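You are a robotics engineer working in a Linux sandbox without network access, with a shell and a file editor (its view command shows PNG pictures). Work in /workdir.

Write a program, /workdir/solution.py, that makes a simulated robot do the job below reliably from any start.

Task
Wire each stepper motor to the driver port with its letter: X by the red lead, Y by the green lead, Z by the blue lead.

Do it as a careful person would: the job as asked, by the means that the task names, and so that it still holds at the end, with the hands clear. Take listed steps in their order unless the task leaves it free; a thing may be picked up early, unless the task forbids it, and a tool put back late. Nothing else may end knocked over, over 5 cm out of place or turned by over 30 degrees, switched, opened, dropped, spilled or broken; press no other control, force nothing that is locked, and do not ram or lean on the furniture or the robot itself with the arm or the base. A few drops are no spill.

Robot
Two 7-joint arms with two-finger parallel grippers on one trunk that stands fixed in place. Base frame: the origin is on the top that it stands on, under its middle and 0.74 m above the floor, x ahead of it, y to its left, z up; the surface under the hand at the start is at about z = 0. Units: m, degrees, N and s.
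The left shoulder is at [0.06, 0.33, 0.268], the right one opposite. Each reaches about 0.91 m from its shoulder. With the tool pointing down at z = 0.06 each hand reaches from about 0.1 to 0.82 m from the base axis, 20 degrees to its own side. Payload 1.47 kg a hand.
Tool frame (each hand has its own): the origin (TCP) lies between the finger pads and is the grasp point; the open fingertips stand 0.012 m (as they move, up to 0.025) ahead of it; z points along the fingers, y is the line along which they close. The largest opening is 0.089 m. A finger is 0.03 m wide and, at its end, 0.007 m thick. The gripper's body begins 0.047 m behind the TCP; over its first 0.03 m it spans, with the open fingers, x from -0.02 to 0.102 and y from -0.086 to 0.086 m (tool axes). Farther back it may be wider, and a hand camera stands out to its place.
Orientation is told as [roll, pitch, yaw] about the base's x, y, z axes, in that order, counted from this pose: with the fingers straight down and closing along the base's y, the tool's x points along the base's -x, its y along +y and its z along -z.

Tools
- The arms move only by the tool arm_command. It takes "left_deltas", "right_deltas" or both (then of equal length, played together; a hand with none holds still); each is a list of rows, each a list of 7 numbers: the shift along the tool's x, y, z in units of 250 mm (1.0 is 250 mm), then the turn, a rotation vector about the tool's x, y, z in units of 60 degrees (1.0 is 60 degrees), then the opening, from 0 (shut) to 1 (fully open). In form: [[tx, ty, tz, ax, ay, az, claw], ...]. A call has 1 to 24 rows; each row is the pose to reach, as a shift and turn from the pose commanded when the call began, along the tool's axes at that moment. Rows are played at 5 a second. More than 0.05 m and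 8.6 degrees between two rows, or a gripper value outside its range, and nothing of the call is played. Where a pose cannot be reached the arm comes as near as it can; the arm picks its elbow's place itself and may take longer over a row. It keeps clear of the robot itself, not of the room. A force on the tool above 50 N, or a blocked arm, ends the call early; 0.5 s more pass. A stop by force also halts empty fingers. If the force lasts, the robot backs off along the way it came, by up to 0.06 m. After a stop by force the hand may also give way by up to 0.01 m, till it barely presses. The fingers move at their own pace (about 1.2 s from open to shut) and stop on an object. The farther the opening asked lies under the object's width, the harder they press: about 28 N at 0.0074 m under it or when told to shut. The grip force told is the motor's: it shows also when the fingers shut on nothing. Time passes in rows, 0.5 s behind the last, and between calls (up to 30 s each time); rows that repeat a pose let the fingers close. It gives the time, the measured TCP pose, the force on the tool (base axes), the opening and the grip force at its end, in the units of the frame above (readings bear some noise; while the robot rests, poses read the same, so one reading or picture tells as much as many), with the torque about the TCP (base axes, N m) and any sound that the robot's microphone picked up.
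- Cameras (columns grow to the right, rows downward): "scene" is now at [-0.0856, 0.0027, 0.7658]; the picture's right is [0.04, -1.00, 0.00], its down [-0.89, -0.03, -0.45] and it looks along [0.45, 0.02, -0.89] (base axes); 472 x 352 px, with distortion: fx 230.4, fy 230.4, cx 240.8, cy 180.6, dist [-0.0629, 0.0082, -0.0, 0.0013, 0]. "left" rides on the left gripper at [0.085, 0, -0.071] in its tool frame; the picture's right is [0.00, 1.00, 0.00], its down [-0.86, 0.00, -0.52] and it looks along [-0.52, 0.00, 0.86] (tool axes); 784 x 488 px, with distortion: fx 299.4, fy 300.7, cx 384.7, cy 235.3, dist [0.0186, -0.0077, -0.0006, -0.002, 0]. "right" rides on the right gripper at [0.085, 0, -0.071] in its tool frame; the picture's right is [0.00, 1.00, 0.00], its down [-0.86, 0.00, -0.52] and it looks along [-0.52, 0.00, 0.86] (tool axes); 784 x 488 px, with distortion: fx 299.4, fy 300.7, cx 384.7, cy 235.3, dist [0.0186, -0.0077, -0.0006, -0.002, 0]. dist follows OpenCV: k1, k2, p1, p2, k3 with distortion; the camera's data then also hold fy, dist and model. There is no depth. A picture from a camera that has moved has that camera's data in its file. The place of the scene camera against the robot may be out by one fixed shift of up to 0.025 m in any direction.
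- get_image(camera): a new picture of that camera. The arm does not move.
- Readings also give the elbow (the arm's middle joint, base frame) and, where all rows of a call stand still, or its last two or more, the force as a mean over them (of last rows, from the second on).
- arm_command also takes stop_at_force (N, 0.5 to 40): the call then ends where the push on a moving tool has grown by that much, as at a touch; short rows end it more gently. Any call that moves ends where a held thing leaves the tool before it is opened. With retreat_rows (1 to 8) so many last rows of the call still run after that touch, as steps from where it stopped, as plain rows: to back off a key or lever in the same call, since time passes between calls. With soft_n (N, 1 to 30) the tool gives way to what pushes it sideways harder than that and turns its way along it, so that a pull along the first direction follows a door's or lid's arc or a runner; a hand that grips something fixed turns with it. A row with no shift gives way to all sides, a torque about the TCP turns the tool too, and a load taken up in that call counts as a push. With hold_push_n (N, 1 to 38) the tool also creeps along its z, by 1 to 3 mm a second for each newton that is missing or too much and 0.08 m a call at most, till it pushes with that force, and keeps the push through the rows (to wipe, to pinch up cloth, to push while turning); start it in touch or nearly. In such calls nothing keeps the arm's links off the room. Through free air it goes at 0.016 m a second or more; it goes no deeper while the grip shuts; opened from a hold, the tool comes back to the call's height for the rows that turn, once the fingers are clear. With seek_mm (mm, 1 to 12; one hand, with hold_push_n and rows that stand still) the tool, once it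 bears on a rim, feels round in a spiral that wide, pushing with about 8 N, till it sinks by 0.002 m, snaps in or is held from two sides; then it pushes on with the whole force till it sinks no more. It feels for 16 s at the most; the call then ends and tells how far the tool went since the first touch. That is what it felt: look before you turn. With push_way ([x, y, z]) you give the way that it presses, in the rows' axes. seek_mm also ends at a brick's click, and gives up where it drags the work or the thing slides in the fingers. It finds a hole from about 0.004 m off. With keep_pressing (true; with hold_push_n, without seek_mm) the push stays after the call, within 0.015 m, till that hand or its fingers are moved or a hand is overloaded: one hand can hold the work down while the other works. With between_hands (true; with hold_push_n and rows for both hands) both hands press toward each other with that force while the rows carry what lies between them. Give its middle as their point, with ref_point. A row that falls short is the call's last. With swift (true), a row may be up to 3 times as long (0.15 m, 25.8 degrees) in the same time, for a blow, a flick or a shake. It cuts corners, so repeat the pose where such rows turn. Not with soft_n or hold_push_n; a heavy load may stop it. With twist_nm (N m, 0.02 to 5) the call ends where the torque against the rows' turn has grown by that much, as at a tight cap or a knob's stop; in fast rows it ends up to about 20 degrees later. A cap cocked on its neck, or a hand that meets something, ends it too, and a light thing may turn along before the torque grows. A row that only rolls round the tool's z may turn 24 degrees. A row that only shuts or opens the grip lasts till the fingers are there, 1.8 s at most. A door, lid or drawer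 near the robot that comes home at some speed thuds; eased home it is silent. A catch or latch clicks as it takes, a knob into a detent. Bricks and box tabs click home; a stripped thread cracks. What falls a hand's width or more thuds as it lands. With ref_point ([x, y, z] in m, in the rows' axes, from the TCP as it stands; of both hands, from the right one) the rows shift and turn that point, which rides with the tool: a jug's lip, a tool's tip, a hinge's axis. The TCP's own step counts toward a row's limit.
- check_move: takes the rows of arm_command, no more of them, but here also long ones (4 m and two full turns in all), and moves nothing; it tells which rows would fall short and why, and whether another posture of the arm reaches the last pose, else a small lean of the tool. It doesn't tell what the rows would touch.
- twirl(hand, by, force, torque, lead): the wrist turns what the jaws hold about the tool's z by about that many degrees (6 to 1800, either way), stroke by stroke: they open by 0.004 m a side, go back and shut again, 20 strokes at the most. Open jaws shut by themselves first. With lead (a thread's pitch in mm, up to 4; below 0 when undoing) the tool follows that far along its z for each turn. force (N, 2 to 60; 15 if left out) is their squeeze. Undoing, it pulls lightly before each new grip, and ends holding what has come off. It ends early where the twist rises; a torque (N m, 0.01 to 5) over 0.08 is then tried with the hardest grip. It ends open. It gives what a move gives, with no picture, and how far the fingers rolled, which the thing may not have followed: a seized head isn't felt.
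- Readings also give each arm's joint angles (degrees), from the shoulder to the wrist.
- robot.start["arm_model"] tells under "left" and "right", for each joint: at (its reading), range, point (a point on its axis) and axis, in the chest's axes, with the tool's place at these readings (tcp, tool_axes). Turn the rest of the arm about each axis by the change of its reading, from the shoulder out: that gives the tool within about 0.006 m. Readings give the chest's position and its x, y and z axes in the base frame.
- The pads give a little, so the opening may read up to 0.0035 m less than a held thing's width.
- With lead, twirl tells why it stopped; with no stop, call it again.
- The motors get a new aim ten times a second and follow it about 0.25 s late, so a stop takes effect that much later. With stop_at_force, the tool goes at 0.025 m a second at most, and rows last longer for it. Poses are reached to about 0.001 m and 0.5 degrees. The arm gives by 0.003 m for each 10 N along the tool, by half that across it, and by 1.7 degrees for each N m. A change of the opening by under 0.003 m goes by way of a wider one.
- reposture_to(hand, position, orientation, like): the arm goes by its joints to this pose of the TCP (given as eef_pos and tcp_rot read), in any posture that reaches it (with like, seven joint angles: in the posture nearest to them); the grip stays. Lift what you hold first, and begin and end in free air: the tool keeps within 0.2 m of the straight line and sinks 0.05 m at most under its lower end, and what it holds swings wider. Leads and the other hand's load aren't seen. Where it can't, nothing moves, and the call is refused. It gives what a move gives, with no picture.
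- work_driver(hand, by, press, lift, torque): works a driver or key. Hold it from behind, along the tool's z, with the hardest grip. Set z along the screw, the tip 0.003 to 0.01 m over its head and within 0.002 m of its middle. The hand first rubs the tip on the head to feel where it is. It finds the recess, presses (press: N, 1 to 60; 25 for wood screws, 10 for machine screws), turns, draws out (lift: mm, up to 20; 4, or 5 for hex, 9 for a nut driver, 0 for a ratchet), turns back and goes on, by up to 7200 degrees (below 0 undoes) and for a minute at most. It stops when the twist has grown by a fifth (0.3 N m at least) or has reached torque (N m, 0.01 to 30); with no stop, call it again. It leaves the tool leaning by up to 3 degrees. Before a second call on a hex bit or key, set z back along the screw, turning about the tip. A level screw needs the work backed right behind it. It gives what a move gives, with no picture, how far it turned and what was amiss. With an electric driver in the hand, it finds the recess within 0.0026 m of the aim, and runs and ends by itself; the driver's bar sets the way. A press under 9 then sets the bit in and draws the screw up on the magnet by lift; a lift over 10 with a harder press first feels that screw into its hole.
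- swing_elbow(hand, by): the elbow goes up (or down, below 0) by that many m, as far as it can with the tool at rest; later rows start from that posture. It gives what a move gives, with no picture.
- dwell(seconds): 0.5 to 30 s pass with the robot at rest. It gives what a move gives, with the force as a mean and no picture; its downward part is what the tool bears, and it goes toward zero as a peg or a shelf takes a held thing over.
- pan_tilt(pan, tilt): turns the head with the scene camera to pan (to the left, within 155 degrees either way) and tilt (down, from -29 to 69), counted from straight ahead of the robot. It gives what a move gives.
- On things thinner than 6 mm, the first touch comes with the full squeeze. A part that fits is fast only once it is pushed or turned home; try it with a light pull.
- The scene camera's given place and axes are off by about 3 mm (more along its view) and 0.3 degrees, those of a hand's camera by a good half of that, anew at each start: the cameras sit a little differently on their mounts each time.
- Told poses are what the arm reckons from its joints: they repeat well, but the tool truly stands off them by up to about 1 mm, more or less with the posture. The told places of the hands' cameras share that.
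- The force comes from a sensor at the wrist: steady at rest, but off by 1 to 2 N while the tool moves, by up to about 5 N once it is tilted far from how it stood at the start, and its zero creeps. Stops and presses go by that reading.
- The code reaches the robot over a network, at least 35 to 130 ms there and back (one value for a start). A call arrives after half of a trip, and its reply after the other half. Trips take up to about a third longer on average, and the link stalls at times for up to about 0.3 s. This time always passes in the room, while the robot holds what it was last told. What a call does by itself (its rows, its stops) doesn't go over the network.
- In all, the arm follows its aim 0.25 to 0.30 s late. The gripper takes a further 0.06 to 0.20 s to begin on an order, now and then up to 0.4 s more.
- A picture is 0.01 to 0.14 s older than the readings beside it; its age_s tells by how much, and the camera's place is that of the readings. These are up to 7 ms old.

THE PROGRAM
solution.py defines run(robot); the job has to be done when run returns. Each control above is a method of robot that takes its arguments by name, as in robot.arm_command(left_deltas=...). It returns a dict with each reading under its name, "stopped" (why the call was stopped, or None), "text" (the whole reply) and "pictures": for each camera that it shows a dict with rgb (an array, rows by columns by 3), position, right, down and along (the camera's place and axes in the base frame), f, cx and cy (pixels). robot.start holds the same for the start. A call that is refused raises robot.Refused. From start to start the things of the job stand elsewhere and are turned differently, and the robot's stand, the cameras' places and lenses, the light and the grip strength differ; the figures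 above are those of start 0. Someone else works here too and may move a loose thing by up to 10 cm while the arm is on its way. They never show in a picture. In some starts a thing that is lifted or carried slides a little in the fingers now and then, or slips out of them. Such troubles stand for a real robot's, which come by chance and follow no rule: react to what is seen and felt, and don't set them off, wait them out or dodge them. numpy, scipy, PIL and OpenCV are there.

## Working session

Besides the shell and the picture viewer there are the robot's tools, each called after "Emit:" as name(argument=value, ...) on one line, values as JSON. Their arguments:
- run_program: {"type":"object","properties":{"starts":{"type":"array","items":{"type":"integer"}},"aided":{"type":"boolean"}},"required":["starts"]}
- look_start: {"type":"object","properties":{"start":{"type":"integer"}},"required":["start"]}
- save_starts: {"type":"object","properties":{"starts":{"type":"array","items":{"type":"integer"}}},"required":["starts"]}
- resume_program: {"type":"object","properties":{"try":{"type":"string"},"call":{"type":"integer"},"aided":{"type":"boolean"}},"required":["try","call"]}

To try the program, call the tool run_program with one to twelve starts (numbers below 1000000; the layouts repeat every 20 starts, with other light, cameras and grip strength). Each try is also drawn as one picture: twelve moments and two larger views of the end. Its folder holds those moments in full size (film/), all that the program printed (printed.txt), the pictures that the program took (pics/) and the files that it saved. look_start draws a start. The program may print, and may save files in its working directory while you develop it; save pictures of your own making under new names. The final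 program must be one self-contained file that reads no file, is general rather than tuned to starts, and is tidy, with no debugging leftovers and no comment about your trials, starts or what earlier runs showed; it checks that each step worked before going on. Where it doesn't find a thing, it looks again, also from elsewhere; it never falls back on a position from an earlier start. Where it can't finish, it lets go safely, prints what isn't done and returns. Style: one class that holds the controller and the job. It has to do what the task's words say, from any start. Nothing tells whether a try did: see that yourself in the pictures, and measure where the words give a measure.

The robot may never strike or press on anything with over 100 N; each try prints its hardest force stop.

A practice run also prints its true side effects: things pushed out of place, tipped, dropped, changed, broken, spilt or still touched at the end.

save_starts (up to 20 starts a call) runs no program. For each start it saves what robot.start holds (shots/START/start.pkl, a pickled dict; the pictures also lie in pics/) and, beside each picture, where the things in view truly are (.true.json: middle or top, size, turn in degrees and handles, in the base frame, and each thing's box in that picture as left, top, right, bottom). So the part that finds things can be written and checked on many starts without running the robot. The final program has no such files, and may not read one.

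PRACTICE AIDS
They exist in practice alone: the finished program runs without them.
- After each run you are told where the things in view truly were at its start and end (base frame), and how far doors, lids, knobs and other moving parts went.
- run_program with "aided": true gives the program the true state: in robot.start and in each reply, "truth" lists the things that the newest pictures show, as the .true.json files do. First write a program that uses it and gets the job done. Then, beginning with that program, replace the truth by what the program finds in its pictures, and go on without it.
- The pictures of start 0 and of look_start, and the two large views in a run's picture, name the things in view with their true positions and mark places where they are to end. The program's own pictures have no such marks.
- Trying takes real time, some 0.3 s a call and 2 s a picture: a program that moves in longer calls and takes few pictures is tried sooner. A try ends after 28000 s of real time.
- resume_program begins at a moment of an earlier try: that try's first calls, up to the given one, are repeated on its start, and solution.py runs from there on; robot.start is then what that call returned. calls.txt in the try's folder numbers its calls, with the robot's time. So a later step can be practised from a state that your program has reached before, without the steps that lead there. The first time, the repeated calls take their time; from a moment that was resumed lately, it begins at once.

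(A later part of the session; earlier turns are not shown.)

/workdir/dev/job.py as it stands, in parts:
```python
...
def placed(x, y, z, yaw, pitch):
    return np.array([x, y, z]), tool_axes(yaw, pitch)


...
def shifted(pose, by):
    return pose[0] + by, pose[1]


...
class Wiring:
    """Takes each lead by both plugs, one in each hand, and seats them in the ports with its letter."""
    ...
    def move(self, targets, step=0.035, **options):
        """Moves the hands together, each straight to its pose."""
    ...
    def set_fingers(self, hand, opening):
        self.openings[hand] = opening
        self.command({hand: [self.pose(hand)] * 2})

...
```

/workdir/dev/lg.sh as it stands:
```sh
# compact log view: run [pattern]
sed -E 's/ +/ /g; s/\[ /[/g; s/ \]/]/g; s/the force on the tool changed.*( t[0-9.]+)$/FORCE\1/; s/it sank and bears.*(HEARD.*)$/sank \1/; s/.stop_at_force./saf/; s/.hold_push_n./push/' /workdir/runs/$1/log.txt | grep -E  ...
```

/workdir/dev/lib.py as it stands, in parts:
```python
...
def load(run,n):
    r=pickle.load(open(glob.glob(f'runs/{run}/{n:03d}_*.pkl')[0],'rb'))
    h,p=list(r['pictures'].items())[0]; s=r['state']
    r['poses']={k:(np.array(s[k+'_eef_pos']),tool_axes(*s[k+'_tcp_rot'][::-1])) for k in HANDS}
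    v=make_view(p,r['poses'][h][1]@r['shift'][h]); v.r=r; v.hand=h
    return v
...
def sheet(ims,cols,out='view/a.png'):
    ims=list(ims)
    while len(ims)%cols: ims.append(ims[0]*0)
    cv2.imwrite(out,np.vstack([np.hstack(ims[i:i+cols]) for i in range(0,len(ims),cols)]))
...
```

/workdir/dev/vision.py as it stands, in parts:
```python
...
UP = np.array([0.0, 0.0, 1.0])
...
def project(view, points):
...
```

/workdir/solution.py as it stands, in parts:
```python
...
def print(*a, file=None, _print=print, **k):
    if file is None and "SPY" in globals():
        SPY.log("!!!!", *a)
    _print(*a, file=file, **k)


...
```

```bash
cd /workdir; cat dev/lib.py dev/pk.py; ls runs; ls runs/015_start104
```

```text
import pickle,glob,sys,time,json,re
exec(open('dev/vision.py').read()); exec(open('dev/arm.py').read()); exec(open('dev/job.py').read())
np.set_printoptions(precision=1,suppress=True,linewidth=200)
def load(run,n):
    r=pickle.load(open(glob.glob(f'runs/{run}/{n:03d}_*.pkl')[0],'rb'))
    h,p=list(r['pictures'].items())[0]; s=r['state']
    r['poses']={k:(np.array(s[k+'_eef_pos']),tool_axes(*s[k+'_tcp_rot'][::-1])) for k in HANDS}
    v=make_view(p,r['poses'][h][1]@r['shift'][h]); v.r=r; v.hand=h
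    return v
def crop(v,place,axes=None,half=45,k=4,mask=None,parts=None):
    c=project(v,place-(0 if axes is None else 0.011*axes[:,0]))
    M=np.array([[k,0,k*(half-c[0])],[0,k,k*(half-c[1])]])
    src=v.rgb[:,:,::-1] if mask is None else np.dstack([colour_mask(v,mask)*255]*3)
    im=np.ascontiguousarray(np.uint8(np.clip(cv2.warpAffine(np.ascontiguousarray(src),M,(2*half*k,)*2,flags=cv2.INTER_CUBIC),0,255)))
    if axes is not None:
        for part in parts or (BODY,TIP,RELIEF):
            q=(project(v,place+part@axes.T)-c+half)*k
            cv2.polylines(im,[np.int32(cv2.convexHull(q.astype(np.float32))*8)],True,(0,255,255),1,cv2.LINE_AA,3)
    return im
def sheet(ims,cols,out='view/a.png'):
    ims=list(ims)
    while len(ims)%cols: ims.append(ims[0]*0)
    cv2.imwrite(out,np.vstack([np.hstack(ims[i:i+cols]) for i in range(0,len(ims),cols)]))
def tplugs(v,colour): return [t for t in v.r.get('truth') or [] if t['name']==colour+' plug']
import sys,cv2,numpy as np,pickle
out=sys.argv[1]; cols=int(sys.argv[2]); k=float(sys.argv[3]); ims=[]
for f in sys.argv[4:]:
    r=pickle.load(open(f,'rb')); p=list(r['pictures'].values())[0]
    im=np.ascontiguousarray(cv2.resize(p['rgb'],None,fx=k,fy=k,interpolation=cv2.INTER_AREA)[:,:,::-1])
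    cv2.putText(im,f[5:-4],(5,15),0,0.5,(0,255,255),1); ims.append(im)
while len(ims)%cols: ims.append(ims[0]*0)
cv2.imwrite(out,np.vstack([np.hstack(ims[i:i+cols]) for i in range(0,len(ims),cols)]))
002_start1
003_start3
004_start3
005_start3
006_start3
007_start20
007_start21
007_start22
007_start24
007_start25
007_start26
007_start28
007_start29
007_start32
007_start34
007_start35
007_start39
008_start3
009_start3
010_start3
011_start3
012_start3
013_start3
014_start0
014_start3
015_start100
015_start101
015_start102
015_start103
015_start104
015_start105
015_start106
015_start107
015_start108
015_start109
015_start110
015_start111
001_survey_r.pkl
002_survey_l.pkl
003_pick_r.pkl
004_pick_r.pkl
005_pick_r.pkl
006_catch_l.pkl
007_catch_l.pkl
008_catch_l.pkl
009_catch_l.pkl
010_catch_l.pkl
011_insert_r.pkl
012_insert_r.pkl
013_insert_r.pkl
014_insert_r.pkl
015_insert_r.pkl
calls.txt
film
film.png
log.txt
pics
printed.txt
solution.py
```

```bash
cd /workdir; python3 dev/pk.py view/a.png 2 1.0 runs/015_start104/011_insert_r.pkl runs/015_start104/015_insert_r.pkl runs/015_start100/011_insert_r.pkl runs/015_start110/011_insert_l.pkl; for s in 102 103 106 107 108 111; do echo == $s; sh dev/lg.sh 015_start$s 'insert [rl]|held|find_label|!!' 200 | grep -v approach | head -9; done
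```

```text
== 102
!!!! Setback: the fingers missed the plug.
104 insert l [213.1 101.1 116.3] [-2 80 -4] F[-0.8 -1.8 1.5] g14.7 j[53 35 -25 115 34 113 -175] t102.0
 held left true-believed(tool mm) [-0.1 -0.2 -1.] tilt 4 believed 0.3
 held right true-believed(tool mm) [-0.6 -0. -1.7] tilt 1 believed 0.2
 find_label [-0. 1.3 0.] s0.93 X0.64 Y0.67 Z0.90
107 insert l [212.3 102. 83.2] [1 80 -2] F[-0.8 -2. 1.9] g14.7 j[48 39 -18 114 33 109 -175] t103.3
109 insert l [212.3 102. 78.5] [1 80 -2] F[-1.1 -2. 1.6] g14.7 j[48 40 -18 114 33 109 -175] t104.4
111 insert l [212.3 102.9 73.8] [0 80 -3] F[-1.1 -1.9 1.6] g14.7 j[46 40 -16 114 33 107 -175] {saf: 5} stopped in row 5 (left hand): FORCE t106.0
112 insert l [211. 102.4 71.8] [0 79 -3] F[-5.1 0.6 14.6] g14.7 j[46 39 -16 115 33 106 -175] {push: 16} t108.2
== 103
72 insert l [208.1 103. 117.7] [0 80 -2] F[-0.3 0. -0.2] g14.8 j[156 -51 -123 120 6 95 -136] t65.2
 held left true-believed(tool mm) [-0.2 0.1 -0.7] tilt 12 believed 0.1
 held right true-believed(tool mm) [6.6 0.2 -9.7] tilt 4 believed 0.4
 find_label [-0.7 -1.4 0.] s0.97 X0.68 Y0.65 Z0.96
75 insert l [207.5 102.1 84.4] [0 80 -3] F[-0.3 -0.2 0.4] g14.8 j[159 -55 -127 119 3 93 -137] t66.5
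77 insert l [207.2 102. 79.7] [0 80 -3] F[-0.3 -0.6 0.1] g14.8 j[157 -59 -125 118 0 92 -134] t67.6
79 insert l [205.9 102.1 73.6] [0 80 -3] F[-1.7 1.5 4.7] g14.8 j[157 -60 -125 118 0 92 -134] {saf: 5} stopped in row 5 (left hand): FORCE t69.2
80 insert l [209.1 102.8 71.4] [1 78 -2] F[3.8 -0.1 13.6] g15.2 j[157 -59 -125 119 -1 91 -134] {push: 16} t71.4
81 insert l [209.2 106.4 72.3] [-20 78 -20] F[-0.3 -0.8 0.3] g15.2 j[151 -61 -122 121 -2 88 -136] {push: 16, 'seek_mm': 4} stopped in row 8 (left hand): it sank and bears again, or is held from two si
== 106
70 insert r [208.1 88.4 117.2] [0 80 -4] F[0.9 -2.2 -0.3] g14.9 j[71 52 -36 92 66 124 -159] t73.6
 held right true-believed(tool mm) [0. 0. -0.3] tilt 0 believed 0.1
 held left true-believed(tool mm) [-0.1 0.1 -1.8] tilt 0 believed 0.2
 find_label [0.9 1.1 0.] s0.93 X0.66 Y0.70 Z0.91
73 insert r [208.2 91.3 84.6] [1 80 -4] F[0.6 -2.2 -0.2] g14.9 j[69 55 -34 91 67 121 -161] t75.0
75 insert r [208.1 90.1 78.8] [-2 80 -7] F[0.7 -2.2 -0.2] g14.9 j[69 56 -33 91 67 121 -161] t76.1
77 insert r [208.6 90.5 74.6] [-2 80 -6] F[0.8 -2.2 0.4] g14.9 j[69 57 -33 90 67 121 -161] {saf: 5} stopped in row 4 (right hand): FORCE t77.6
78 insert r [207.7 91.1 72.4] [-1 79 -5] F[-4.2 -6.2 16.8] g14.9 j[69 56 -33 91 66 120 -161] {push: 16} t79.8
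79 insert r [210.9 96.6 75.8] [3 81 3] F[-0.5 -1.9 3.2] g14.9 j[65 58 -27 84 63 121 -159] {push: 16, 'seek_mm': 4} t96.7
== 107
66 insert l [216.3 93.4 117.8] [0 80 0] F[-0.3 0.1 -0.1] g14.9 j[-33 67 66 119 -3 93 -121] t67.8
 held left true-believed(tool mm) [-1.7 -0.3 1.6] tilt 5 believed 0.4
 held right true-believed(tool mm) [-2.2 -0.4 -1.2] tilt 5 believed 0.2
 find_label [0.2 1.7 0.] s0.93 X0.69 Y0.68 Z0.93
69 insert l [213.5 96. 84.6] [-1 80 0] F[-0.3 -0.3 -0.2] g14.9 j[-31 70 63 118 -6 92 -123] t69.1
71 insert l [214.2 95.3 79.4] [0 80 0] F[-0.1 -0.4 -0.3] g14.9 j[-30 70 62 118 -7 91 -123] t70.2
73 insert l [213.9 95.6 74.] [0 80 0] F[-0.1 -0.3 0.2] g14.9 j[-30 71 61 118 -7 91 -124] {saf: 5} stopped in row 5 (left hand): FORCE t71.7
74 insert l [213.2 95.2 71.8] [1 79 1] F[-2.6 3.4 17.8] g14.9 j[-30 70 62 118 -8 90 -124] {push: 16} t73.9
75 insert l [212.4 95.5 73.] [-14 79 -17] F[1.5 4.3 11.2] g15.2 j[-28 71 62 116 -9 93 -126] {push: 16, 'seek_mm': 4} t90.7
== 108
70 insert l [212.6 73.1 118.3] [0 80 -2] F[3.8 0.3 1.7] g14.8 j[-29 71 68 116 -5 94 -118] t73.7
 held left true-believed(tool mm) [0.3 0.2 0.5] tilt 4 believed 0.1
 held right true-believed(tool mm) [0.9 -0. -3.5] tilt 3 believed 0.2
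 find_label [-1.5 0.5 0.] s0.96 X0.67 Y0.68 Z0.93
73 insert l [211.8 73.6 83.8] [0 80 -2] F[3.2 0. 0.9] g14.8 j[-27 74 64 115 -8 92 -120] t75.2
75 insert l [211.6 73.7 79.3] [0 80 -2] F[4.1 -0.7 1.2] g14.8 j[-27 74 64 115 -8 92 -120] t76.3
77 insert l [211.8 73.9 74.4] [0 80 -2] F[3.8 -0.2 0.9] g14.8 j[-27 74 63 115 -9 92 -121] {saf: 5} stopped in row 5 (left hand): FORCE t77.9
78 insert l [210.8 73.8 70.6] [0 78 -2] F[-1.3 -1.6 13.6] g14.8 j[-27 73 63 116 -10 90 -121] {push: 16} t80.2
79 insert l [217.3 73.8 80.4] [-24 83 -30] F[5.4 8.9 14.2] g15.1 j[-23 77 63 109 -8 98 -123] {push: 16, 'seek_mm': 4} t97.0
== 111
70 insert r [220.3 98.7 116.] [-2 80 -2] F[-2.7 -1.3 0.6] g14.7 j[59 52 -20 84 57 119 -153] t77.3
 held right true-believed(tool mm) [0.1 0.5 -0.4] tilt 1 believed 0.5
 held left true-believed(tool mm) [7.4 -0.7 -10.3] tilt 1 believed 0.1
 find_label [-0.8 0.1 0.] s0.92 X0.62 Y0.67 Z0.88
73 insert r [220.1 100.5 84.9] [1 80 0] F[-2.4 -1.2 1.2] g14.7 j[59 56 -20 83 58 118 -156] t78.9
75 insert r [220.3 99.5 78.4] [0 80 1] F[-2.6 -1.2 0.8] g14.7 j[59 57 -20 82 58 118 -156] t80.1
77 insert r [220.7 99.9 73.8] [1 80 1] F[-1.4 -0.6 0.9] g14.7 j[59 58 -20 81 58 118 -156] {saf: 5} stopped in row 5 (right hand): FORCE t81.8
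78 insert r [219.9 100.6 71.4] [0 78 0] F[-4.7 -6.9 15.4] g14.7 j[59 57 -20 82 58 116 -156] {push: 16} t84.0
79 insert r [231.2 98.5 75.2] [9 80 13] F[-2.2 2.7 10.1] g15.2 j[54 60 -15 75 54 120 -156] {push: 16, 'seek_mm': 4} t99.3
```

View /workdir/view/a.png

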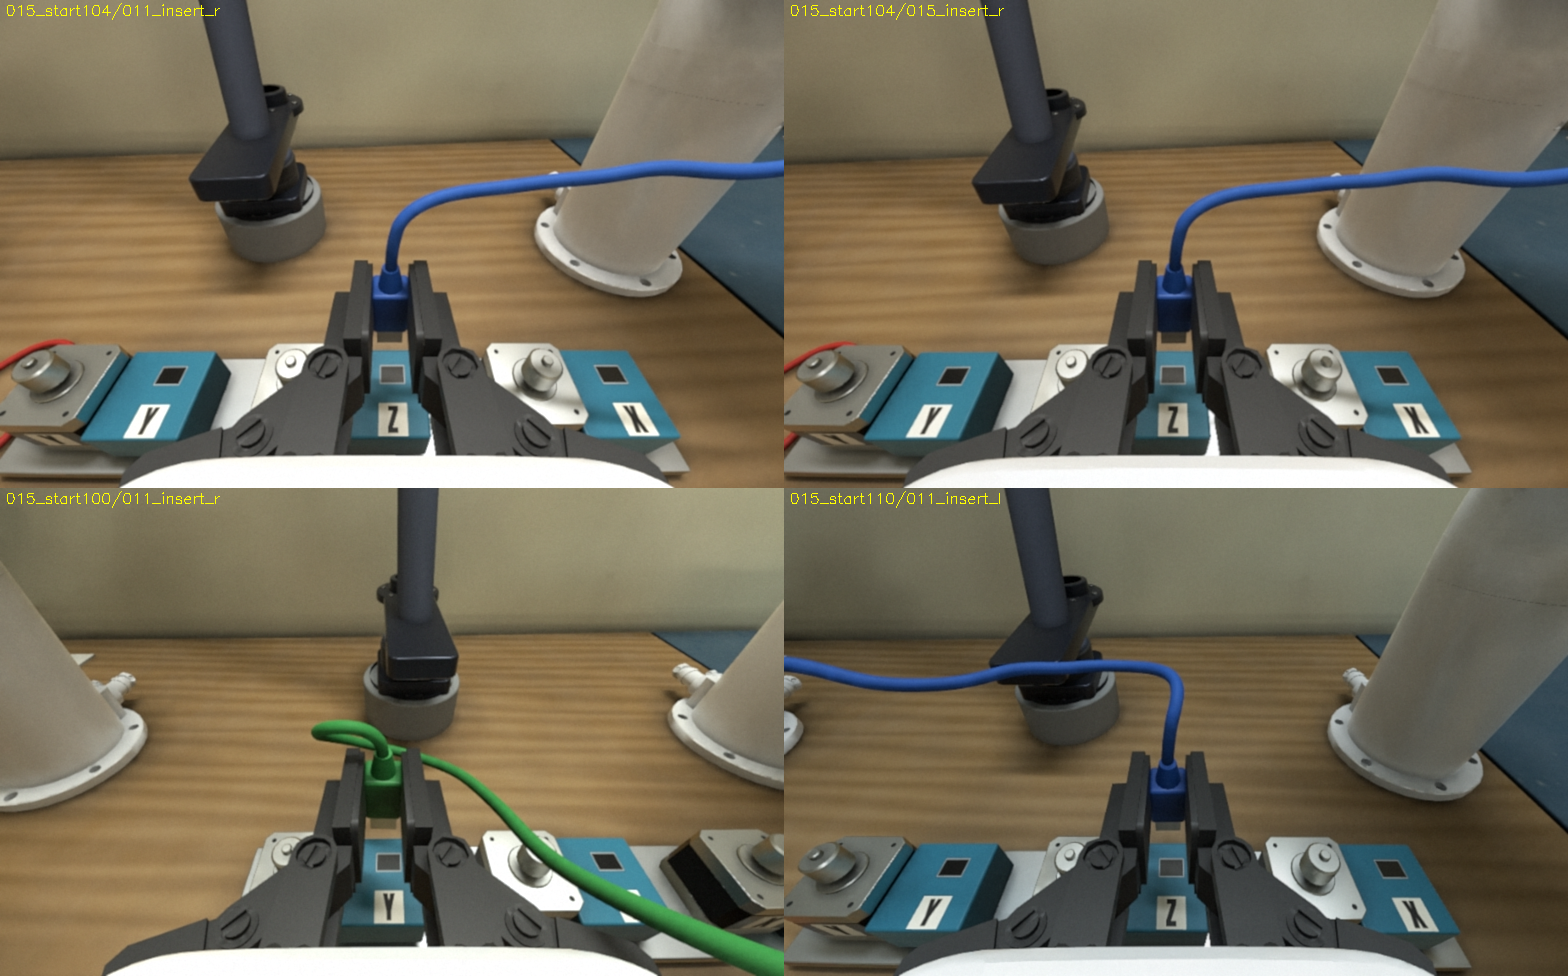

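```bash
cd /workdir; sh dev/lg.sh 014_start3 'insert [rl]|held|find_label|!!' 200 | grep -v approach | head -60; ls runs/015_start106/film
```

```text
!!!! Setback: a pose is out of reach.
!!!! Setback: a move was stopped.
112 insert l [207.9 103.5 115.7] [1 80 -2] F[1.1 -0.3 0.8] g14.8 j[-28 59 61 120 0 95 -129] t108.2
 held left true-believed(tool mm) [1. 0.3 -0.3] tilt 1 believed 0.3
 held right true-believed(tool mm) [0.8 -0.2 -0.1] tilt 2 believed 0.0
 find_label [1.4 -0.1 0.] s0.95 X0.54 Y0.58 Z0.74
115 insert l [210.5 101.5 84.5] [0 80 -3] F[1.5 -0.8 -0.2] g14.8 j[-25 62 58 118 -2 93 -130] t109.5
117 insert l [209.2 102.3 77.7] [-1 80 -3] F[1.2 -0.2 0.1] g14.8 j[-25 63 57 118 -3 92 -130] t110.6
 held left true-believed(tool mm) [0.2 -0.2 0.2] tilt 1 believed 0.2
 held right true-believed(tool mm) [0.8 -0.2 -0.1] tilt 2 believed 0.0
120 insert l [210.2 102.5 73.8] [-1 80 -3] F[2.2 -0.3 0.9] g14.8 j[-25 63 57 118 -3 92 -131] {saf: 5} stopped in row 4 (left hand): FORCE t112.2
121 insert l [208.2 103. 64.9] [1 74 0] F[1.8 0.9 2.] g14.8 j[-28 60 58 122 -5 86 -130] {push: 16, 'seek_mm': 4} stopped in row 6 (left hand): sank HEARD snap t126.1
 held right true-believed(tool mm) [0.8 -0.2 -0.1] tilt 2 believed 0.0
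127 insert l [373.4 122.5 180.2] [0 65 25] F[1.1 -0.3 0.2] g25.9 j[-43 48 66 107 7 93 -124] t131.0
129 insert l [399.5 321.8 300.6] [0 35 45] F[0.6 -0.2 -0.5] g25.9 j[-108 21 106 111 5 99 -131] t133.1
133 insert r [302.6 101.1 117.7] [1 65 3] F[0.9 0.2 0.1] g14.8 j[16 61 42 72 11 101 -128] t137.4
 held right true-believed(tool mm) [1.2 -0.5 0.1] tilt 2 believed 0.3
 find_label [0.6 1. 0.] s0.90 X0.56 Y0.61 Z0.74 E0.47
136 insert r [302.8 102. 84.9] [-1 65 2] F[0.4 0.6 0.3] g14.8 j[17 64 41 71 10 99 -129] t138.7
138 insert r [303.9 102. 79.] [1 65 3] F[0.6 0.3 0.2] g14.8 j[17 65 41 71 9 99 -130] t139.8
 held right true-believed(tool mm) [0.7 -0.4 -0.5] tilt 2 believed 0.3
141 insert r [303.5 102.5 65.9] [0 65 2] F[0.9 1.4 0.] g14.8 j[17 66 40 70 9 98 -130] {saf: 5} stopped in row 10 (right hand): FORCE t142.5
142 insert r [303.7 102.8 60.5] [0 65 3] F[-0.2 -3.4 16.7] g14.8 j[18 67 40 70 8 98 -131] {push: 16} HEARD snap t144.2
148 insert r [374.6 81.9 179.4] [0 65 -25] F[0.4 0.2 0.5] g25.9 j[-1 47 44 88 25 87 -122] t150.0
150 insert r [398.4 -119. 300.] [0 35 -45] F[-0.4 0.5 0.6] g25.9 j[-27 -5 39 112 32 92 -127] t152.1
222 insert r [203. -25.2 117.7] [-2 80 -5] F[0.8 0.6 0.1] g14.8 j[9 38 28 114 29 96 -149] t211.8
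 held right true-believed(tool mm) [0. 0.3 -0.3] tilt 1 believed 0.4
 held left true-believed(tool mm) [-1.8 0.4 -0.5] tilt 2 believed 0.4
 find_label [-0.8 3.1 0.] s0.92 X0.50 Y0.62 Z0.42
225 insert r [203.8 -22.7 84.9] [1 80 -2] F[0.5 0.5 0.3] g14.8 j[10 43 27 113 28 93 -150] t213.1
227 insert r [202.7 -22.6 79.4] [0 80 -2] F[0.6 0.6 0.3] g14.8 j[10 44 27 113 27 93 -150] t214.2
 held right true-believed(tool mm) [0.3 0.5 0.3] tilt 0 believed 0.1
 held left true-believed(tool mm) [-1.5 -0.2 0.] tilt 2 believed 0.4
230 insert r [203. -21.9 74.4] [0 80 -2] F[0.8 0.5 0.1] g14.8 j[10 45 27 112 27 92 -150] {saf: 5} stopped in row 5 (right hand): FORCE t215.8
231 insert r [204.3 -22.1 62.5] [0 82 -3] F[0.9 0.1 1.3] g14.8 j[11 49 27 110 26 93 -150] {push: 16, 'seek_mm': 4} stopped in row 6 (right hand): sank HEARD snap t219.5
 held left true-believed(tool mm) [-1.8 0.5 -0.6] tilt 2 believed 0.4
237 insert r [373.5 -44.8 180.3] [0 65 -25] F[0.8 0.8 -0.2] g25.9 j[-1 31 24 101 32 98 -139] t224.5
239 insert r [400.2 -245.9 299.8] [0 35 -45] F[0.3 0.1 0.8] g25.9 j[-16 -6 12 113 24 99 -140] t226.6
243 insert l [304.6 60.4 118.4] [0 65 2] F[1.2 -0.1 0.1] g14.8 j[-21 53 59 105 0 93 -129] t229.4
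 held left true-believed(tool mm) [-1.8 0.2 0.1] tilt 2 believed 0.3
 find_label [1.1 0.3 0.] s0.91 X0.57 Y0.81 Z0.50 E0.37
246 insert l [304.6 60.2 86.2] [0 65 2] F[1.1 -0.7 0.5] g14.8 j[-19 56 57 105 -2 91 -131] t230.7
248 insert l [306. 59.5 79.4] [0 65 2] F[1.1 -0.2 0.6] g14.8 j[-18 57 56 104 -2 90 -131] t231.8
 held left true-believed(tool mm) [-1.8 0.1 0.3] tilt 2 believed 0.1
251 insert l [305.2 60.1 71.3] [0 65 3] F[0.4 -0.5 0.4] g14.8 j[-18 58 55 105 -3 90 -131] {saf: 5} stopped in row 6 (left hand): FORCE t233.8
252 insert l [305. 60.1 65.2] [0 65 3] F[0.5 2.8 9.8] g14.8 j[-17 59 55 104 -3 89 -131] {push: 16} HEARD snap t235.6
258 insert l [373.2 80.1 179.8] [0 65 26] F[1. 0. 0.] g25.9 j[-34 45 62 106 12 90 -124] t240.6
260 insert l [401.8 279.7 299.2] [0 35 45] F[0.9 0.2 0.1] g25.9 j[-82 -14 67 111 29 106 -153] t242.6
332 insert l [215.1 224.3 117.5] [1 80 -2] F[1.5 -0.2 0.5] g14.8 j[-10 29 26 127 7 103 -163] t308.4
 held left true-believed(tool mm) [-0. -0.4 0.] tilt 0 believed 0.3
 held right true-believed(tool mm) [-0.5 -0.5 -1.7] tilt 0 believed 0.1
 find_label [0.2 2. 0.] s0.93 X0.59 Y0.60 Z0.56
!!!! Setback: the motor's X label is not where it was.
00_0s.png
01_13s.png
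02_25s.png
03_41s.png
04_52s.png
05_64s.png
06_75s.png
07_104s.png
08_125s.png
09_162s.png
10_194s.png
11_218s.png
```

View /workdir/runs/015_start106/film.png

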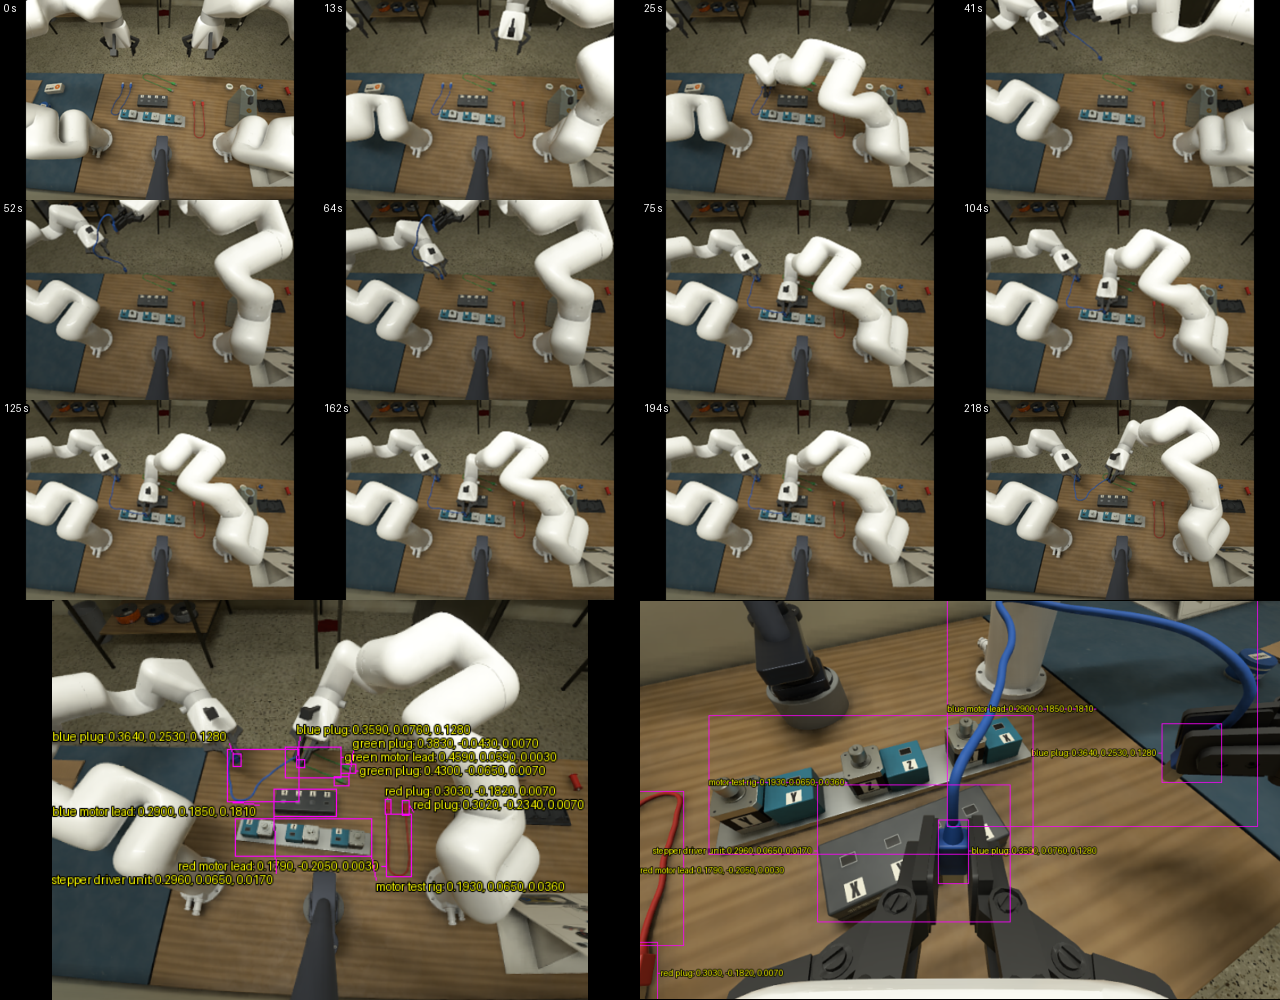

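```bash
cd /workdir; cat > dev/exp4.py <<'EOF'

import pickle
np.set_printoptions(precision=3, suppress=True, linewidth=200)
def run(robot):
    s = robot.start
    job = Wiring.__new__(Wiring); job.robot = robot; job.state = s; job.openings = dict(left=0.0, right=0.0); job.grips = {}
    def rep(tag):
        s = job.state; F = np.array(s['right_ft_force']); M = np.array(s['right_moment']); p, R = job.pose('right')
        r = np.cross(F, M) / (F @ F)
        print(tag, p, s['right_tcp_rot'], 'F', F, 'M', M, 'r', r, 'dir', F / np.linalg.norm(F))
        for z in (0.0345,):
            q = r + F * (z - p[2] - r[2]) / F[2]; print('  at driver top', p + q, 'tool', q @ R)
    rep('now')
    job.state = robot.dwell(seconds=1); rep('dwell')
    job.move({'right': shifted(job.pose('right'), 0.03 * UP)}, 0.01); job.state = robot.dwell(seconds=1); rep('free')
    job.openings['left'] = 0.5
    job.set_fingers('left', 0.5)
    job.move({'right': placed(0.33, 0.02, 0.17, 0, 80)}, 0.02)
    for n, pose in enumerate([placed(0.40, 0.27, 0.13, 70, 65), placed(0.42, 0.24, 0.13, 80, 65), placed(0.45, 0.24, 0.10, 80, 80)]):
        try:
            job.move({'left': pose})
        except RuntimeError as e:
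            print(e); continue
        r = robot.get_image(camera='left')
        pickle.dump(dict(r, state={a: b for a, b in job.state.items() if a not in ('pictures', 'arm_model')}, shift=dict(left=np.zeros(3), right=np.zeros(3))), open(f'{n:03d}_x_l.pkl', 'wb'))
EOF
cat dev/vision.py dev/arm.py dev/job.py dev/exp4.py > solution.py; sed -n 74,82p runs/015_start106/calls.txt
```

```text
74 75.1 s check_move
75 76.1 s arm_command
76 76.2 s check_move
77 77.6 s arm_command
78 79.8 s arm_command
79 96.7 s arm_command
80 96.8 s check_move
81 98.5 s arm_command
82 98.5 s check_move
```

Emit:
resume_program(try="015_start106", call=78)

```text
start 106: the program ran to its end; ended at 93 s after 16 calls; force stops 0; side effects: mt blue b is still touched; picture: runs/016_start106/film.png
truly, at the start (base frame, m): red motor lead middle [0.179, -0.205, 0.003]; red plug middle [0.303, -0.182, 0.007], turned -91.0 degrees; red plug middle [0.302, -0.234, 0.007], turned -91.0 degrees; green motor lead middle [0.459, 0.059, 0.003]; green plug middle [0.43, -0.065, 0.007], turned 155.0 degrees; green plug middle [0.383, -0.043, 0.007], turned 155.0 degrees; blue motor lead middle [0.293, 0.261, 0.003]; blue plug middle [0.413, 0.266, 0.007], turned -88.0 degrees; blue plug middle [0.415, 0.214, 0.007], turned -88.0 degrees; stepper driver unit middle [0.296, 0.065, 0.017], turned 89.0 degrees; motor test rig middle [0.193, 0.065, 0.036], turned 85.0 degrees; dry box hood middle [0.235, -0.41, 0.1], turned 165.0 degrees; humidity gauge middle [0.42, -0.415, 0.01], turned 90.0 degrees
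truly, at the end (base frame, m): red motor lead middle [0.179, -0.205, 0.003]; red plug middle [0.303, -0.182, 0.007], turned -91.0 degrees; red plug middle [0.302, -0.234, 0.007], turned -91.0 degrees; green motor lead middle [0.459, 0.059, 0.003]; green plug middle [0.43, -0.065, 0.007], turned 155.0 degrees; green plug middle [0.383, -0.043, 0.007], turned 155.0 degrees; blue motor lead middle [0.23, 0.12, 0.121]; blue plug middle [0.295, 0.239, 0.015], turned -32.0 degrees; blue plug middle [0.309, 0.02, 0.152], turned -91.0 degrees; stepper driver unit middle [0.296, 0.065, 0.017], turned 89.0 degrees; motor test rig middle [0.193, 0.065, 0.036], turned 85.0 degrees; dry box hood middle [0.235, -0.41, 0.1], turned 165.0 degrees
now [0.208 0.091 0.072] [-0.6, 78.9, -5.1] F [-4.2 -6.2 16.8] M [-0.04 -0.84 -0.59] r [ 0.053 -0.009  0.01 ] dir [-0.228 -0.337  0.913]
  at driver top [0.272 0.099 0.035] tool [-0.049  0.013 -0.055]
dwell [0.208 0.091 0.072] [-0.6, 78.9, -5.1] F [-4.2 -6.1 16.7] M [-0.05 -0.85 -0.6 ] r [ 0.053 -0.01   0.01 ] dir [-0.23  -0.334  0.914]
  at driver top [0.273 0.098 0.035] tool [-0.05   0.013 -0.056]
free [0.21  0.09  0.096] [-2.3, 80.3, -6.5] F [ 0.7 -2.1 -0.4] M [ 0.05  0.09 -0.31] r [0.136 0.039 0.033] dir [ 0.311 -0.934 -0.178]
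  at driver top [ 0.512 -0.37   0.034] tool [-0.12  -0.436 -0.319]
```

```bash
cd /workdir; ls runs/016_start106; cat > dev/t14.py <<'EOF'
exec(open('dev/lib.py').read())
ims=[]
for n in range(3):
    try: v=load('016_start106',n)
    except Exception as e: print(e); continue
    p,R=v.r['poses']['right']
    im=np.ascontiguousarray(np.uint8(cv2.resize(v.rgb,None,fx=2,fy=2,interpolation=cv2.INTER_CUBIC).clip(0,255))[:,:,::-1])
    for d in np.arange(0,0.26,0.02):
        for x in (-0.06,-0.04,-0.02,0,0.02,0.04):
            q=project(v,p+R@[x,0,-d])*2+0.5
            cv2.circle(im,tuple(np.int32(q)),2,(0,0,255) if x else (0,255,0),-1)
    ims.append(im)
sheet(ims[:2],1)
EOF
python3 dev/t14.py
```

```text
000_x_l.pkl
001_x_l.pkl
002_x_l.pkl
calls.txt
film
film.png
pics
printed.txt
solution.py
```

View /workdir/view/a.png

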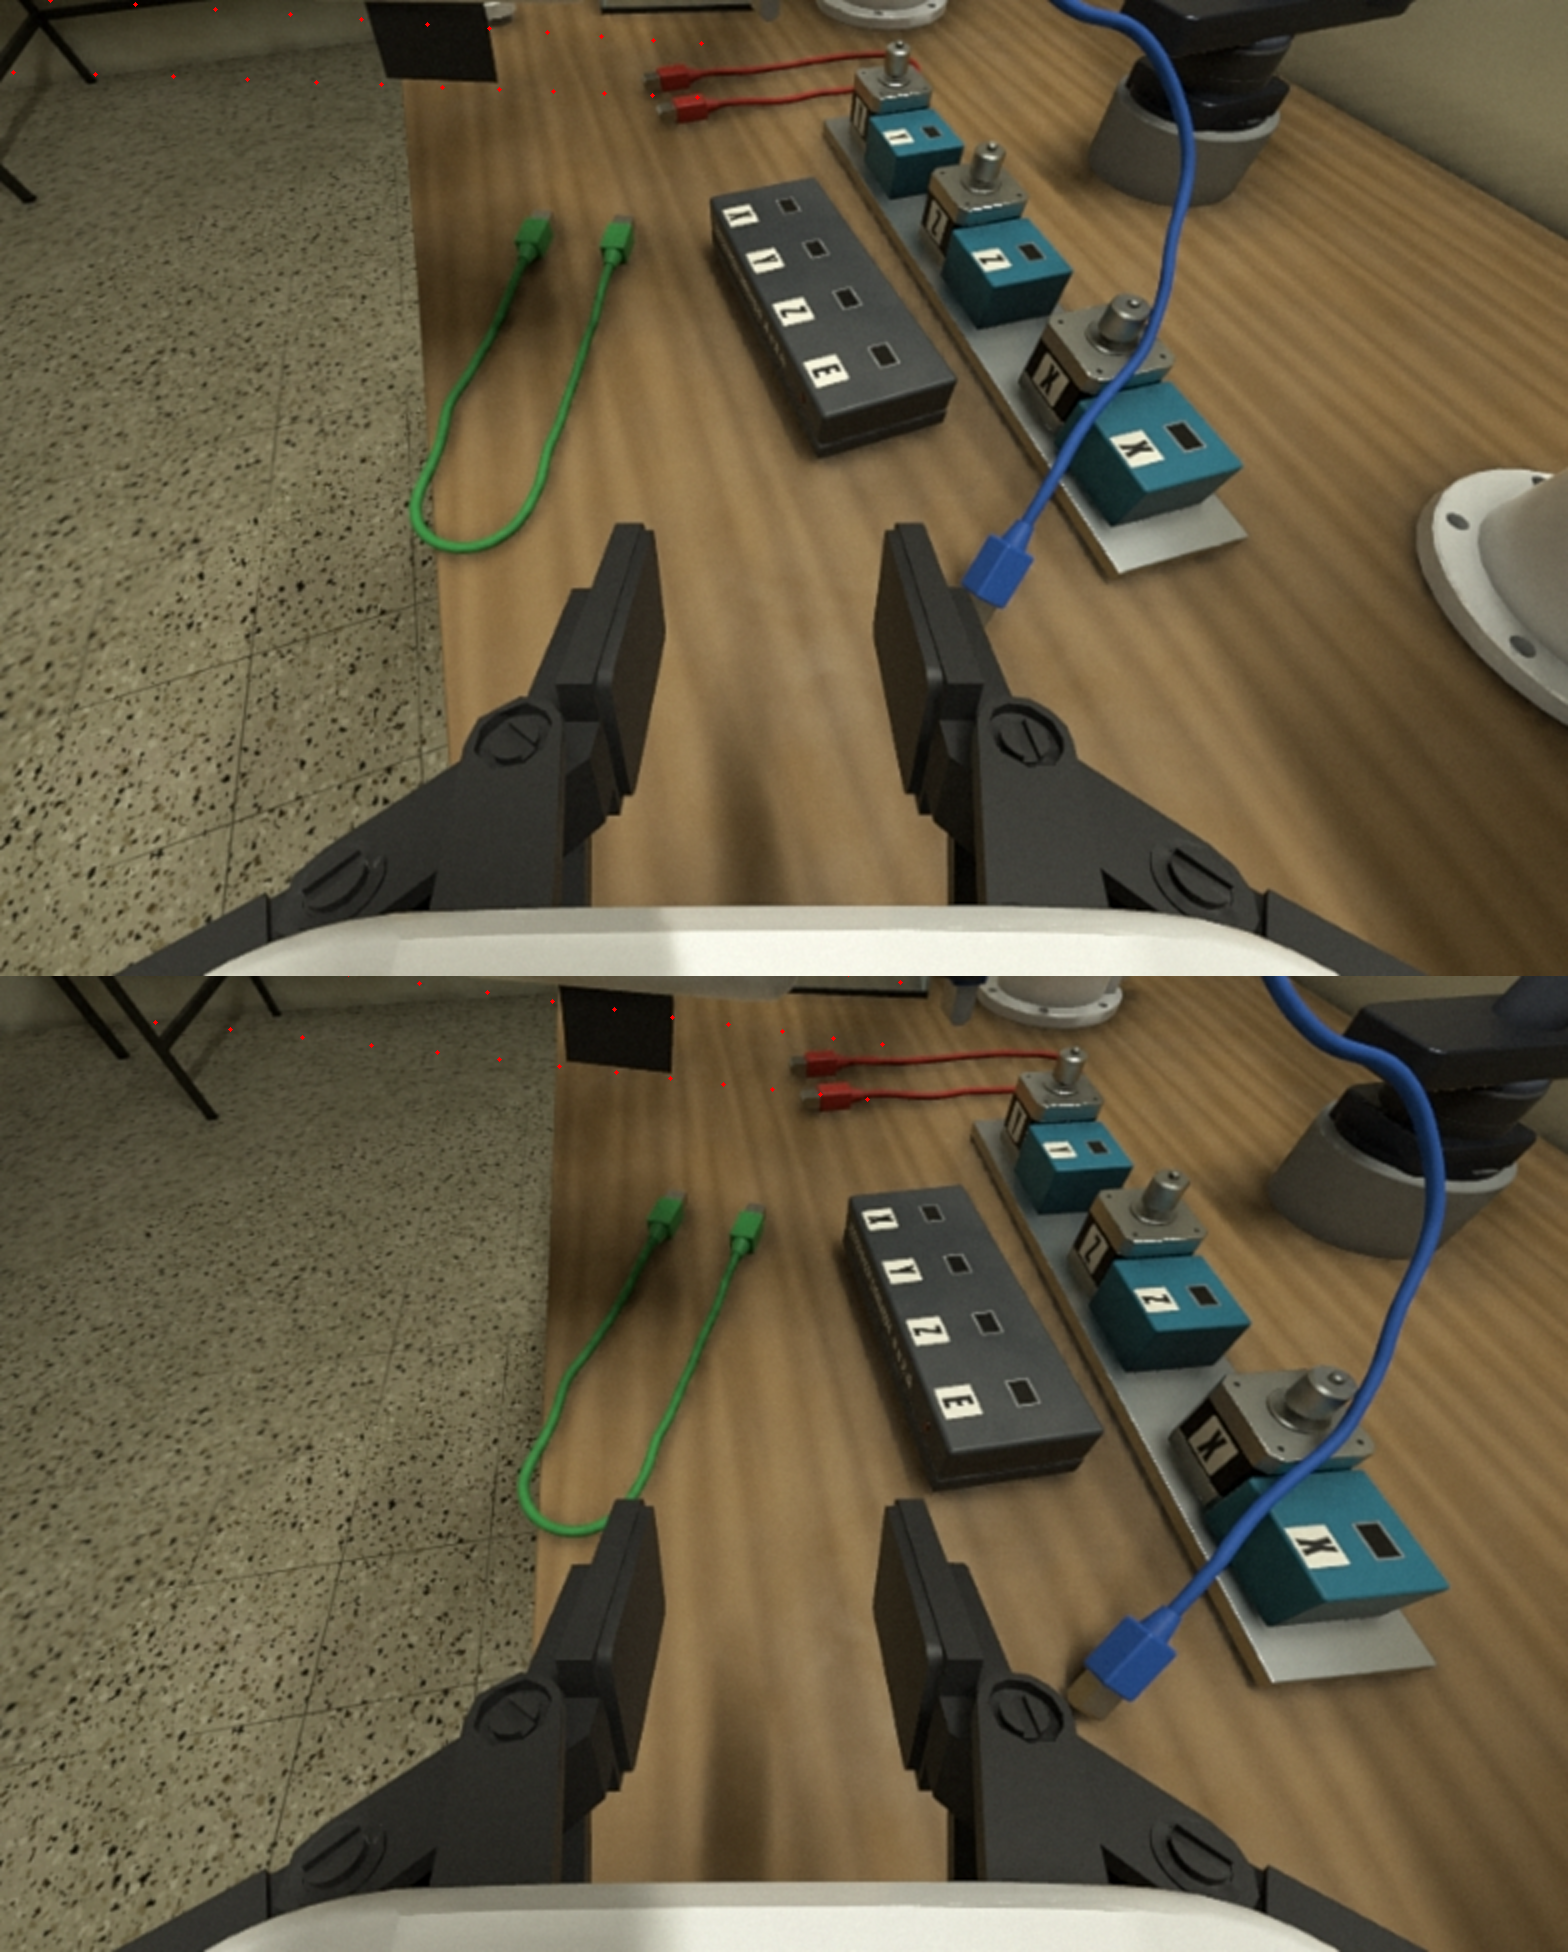

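```bash
cd /workdir; cat > dev/exp4.py <<'EOF'

import pickle
def run(robot):
    s = robot.start
    job = Wiring.__new__(Wiring); job.robot = robot; job.state = s; job.openings = dict(left=0.0, right=0.0); job.grips = {}
    job.move({'right': shifted(job.pose('right'), 0.03 * UP)}, 0.01)
    job.set_fingers('left', 1.0)
    job.move({'left': placed(0.42, 0.28, 0.25, 80, 70)})
    job.move({'right': placed(0.33, 0.02, 0.17, 0, 80)}, 0.02)
    for n, (pose, mine) in enumerate([(placed(0.42, 0.26, 0.25, 85, 70), placed(0.33, 0.02, 0.17, 0, 80)), (placed(0.42, 0.26, 0.25, 85, 70), placed(0.33, 0.02, 0.17, 0, 80, )),
                                      (placed(0.45, 0.22, 0.42, 80, 35), placed(0.33, 0.02, 0.17, 0, 80)),
                                      (placed(0.42, 0.26, 0.25, 85, 70), placed(0.42, 0.04, 0.16, -80, 10))]):
        try:
            job.move({'right': mine}); job.move({'left': pose})
        except RuntimeError as e:
            print(e); continue
        r = robot.get_image(camera='left')
        pickle.dump(dict(r, state={a: b for a, b in job.state.items() if a not in ('pictures', 'arm_model')}, shift=dict(left=np.zeros(3), right=np.zeros(3))), open(f'{n:03d}_x_l.pkl', 'wb'))
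EOF
cat dev/vision.py dev/arm.py dev/job.py dev/exp4.py > solution.py
```

```text
(no output)
```

Emit:
resume_program(try="015_start106", call=78)

```text
start 106: the program ran to its end; ended at 100 s after 27 calls; force stops 0; side effects: mt blue b is still touched; picture: runs/017_start106/film.png
truly, at the start (base frame, m): red motor lead middle [0.179, -0.205, 0.003]; red plug middle [0.303, -0.182, 0.007], turned -91.0 degrees; red plug middle [0.302, -0.234, 0.007], turned -91.0 degrees; green motor lead middle [0.459, 0.059, 0.003]; green plug middle [0.43, -0.065, 0.007], turned 155.0 degrees; green plug middle [0.383, -0.043, 0.007], turned 155.0 degrees; blue motor lead middle [0.293, 0.261, 0.003]; blue plug middle [0.413, 0.266, 0.007], turned -88.0 degrees; blue plug middle [0.415, 0.214, 0.007], turned -88.0 degrees; stepper driver unit middle [0.296, 0.065, 0.017], turned 89.0 degrees; motor test rig middle [0.193, 0.065, 0.036], turned 85.0 degrees; dry box hood middle [0.235, -0.41, 0.1], turned 165.0 degrees; humidity gauge middle [0.42, -0.415, 0.01], turned 90.0 degrees
truly, at the end (base frame, m): red motor lead middle [0.179, -0.205, 0.003]; red plug middle [0.303, -0.182, 0.007], turned -91.0 degrees; red plug middle [0.302, -0.234, 0.007], turned -91.0 degrees; green motor lead middle [0.459, 0.059, 0.003]; green plug middle [0.43, -0.065, 0.007], turned 155.0 degrees; green plug middle [0.383, -0.043, 0.007], turned 155.0 degrees; blue motor lead middle [0.34, 0.119, 0.075]; blue plug middle [0.369, 0.253, 0.015], turned 20.0 degrees; blue plug middle [0.422, 0.031, 0.134], turned -170.0 degrees; stepper driver unit middle [0.296, 0.065, 0.017], turned 89.0 degrees; motor test rig middle [0.193, 0.065, 0.036],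 turned 85.0 degrees
```

```bash
cd /workdir; ls runs/017_start106; cat > dev/t14.py <<'EOF'
exec(open('dev/lib.py').read())
ims=[]
for n in (0,3):
    try: v=load('017_start106',n)
    except Exception as e: print(e); continue
    p,R=v.r['poses']['right']
    im=np.ascontiguousarray(np.uint8(cv2.resize(v.rgb,None,fx=2,fy=2,interpolation=cv2.INTER_CUBIC).clip(0,255))[:,:,::-1])
    for d in np.arange(0,0.26,0.02):
        for x in (-0.06,-0.04,-0.02,0,0.02,0.04,0.06):
            q=project(v,p+R@([x,0,-d] if n==0 else [-0.05,x,-d]))*2+0.5
            cv2.circle(im,tuple(np.int32(q)),2,(0,0,255) if x else (0,255,0),-1)
    ims.append(im[:700])
sheet(ims,1)
EOF
python3 dev/t14.py
```

```text
000_x_l.pkl
001_x_l.pkl
002_x_l.pkl
003_x_l.pkl
calls.txt
film
film.png
pics
printed.txt
solution.py
```

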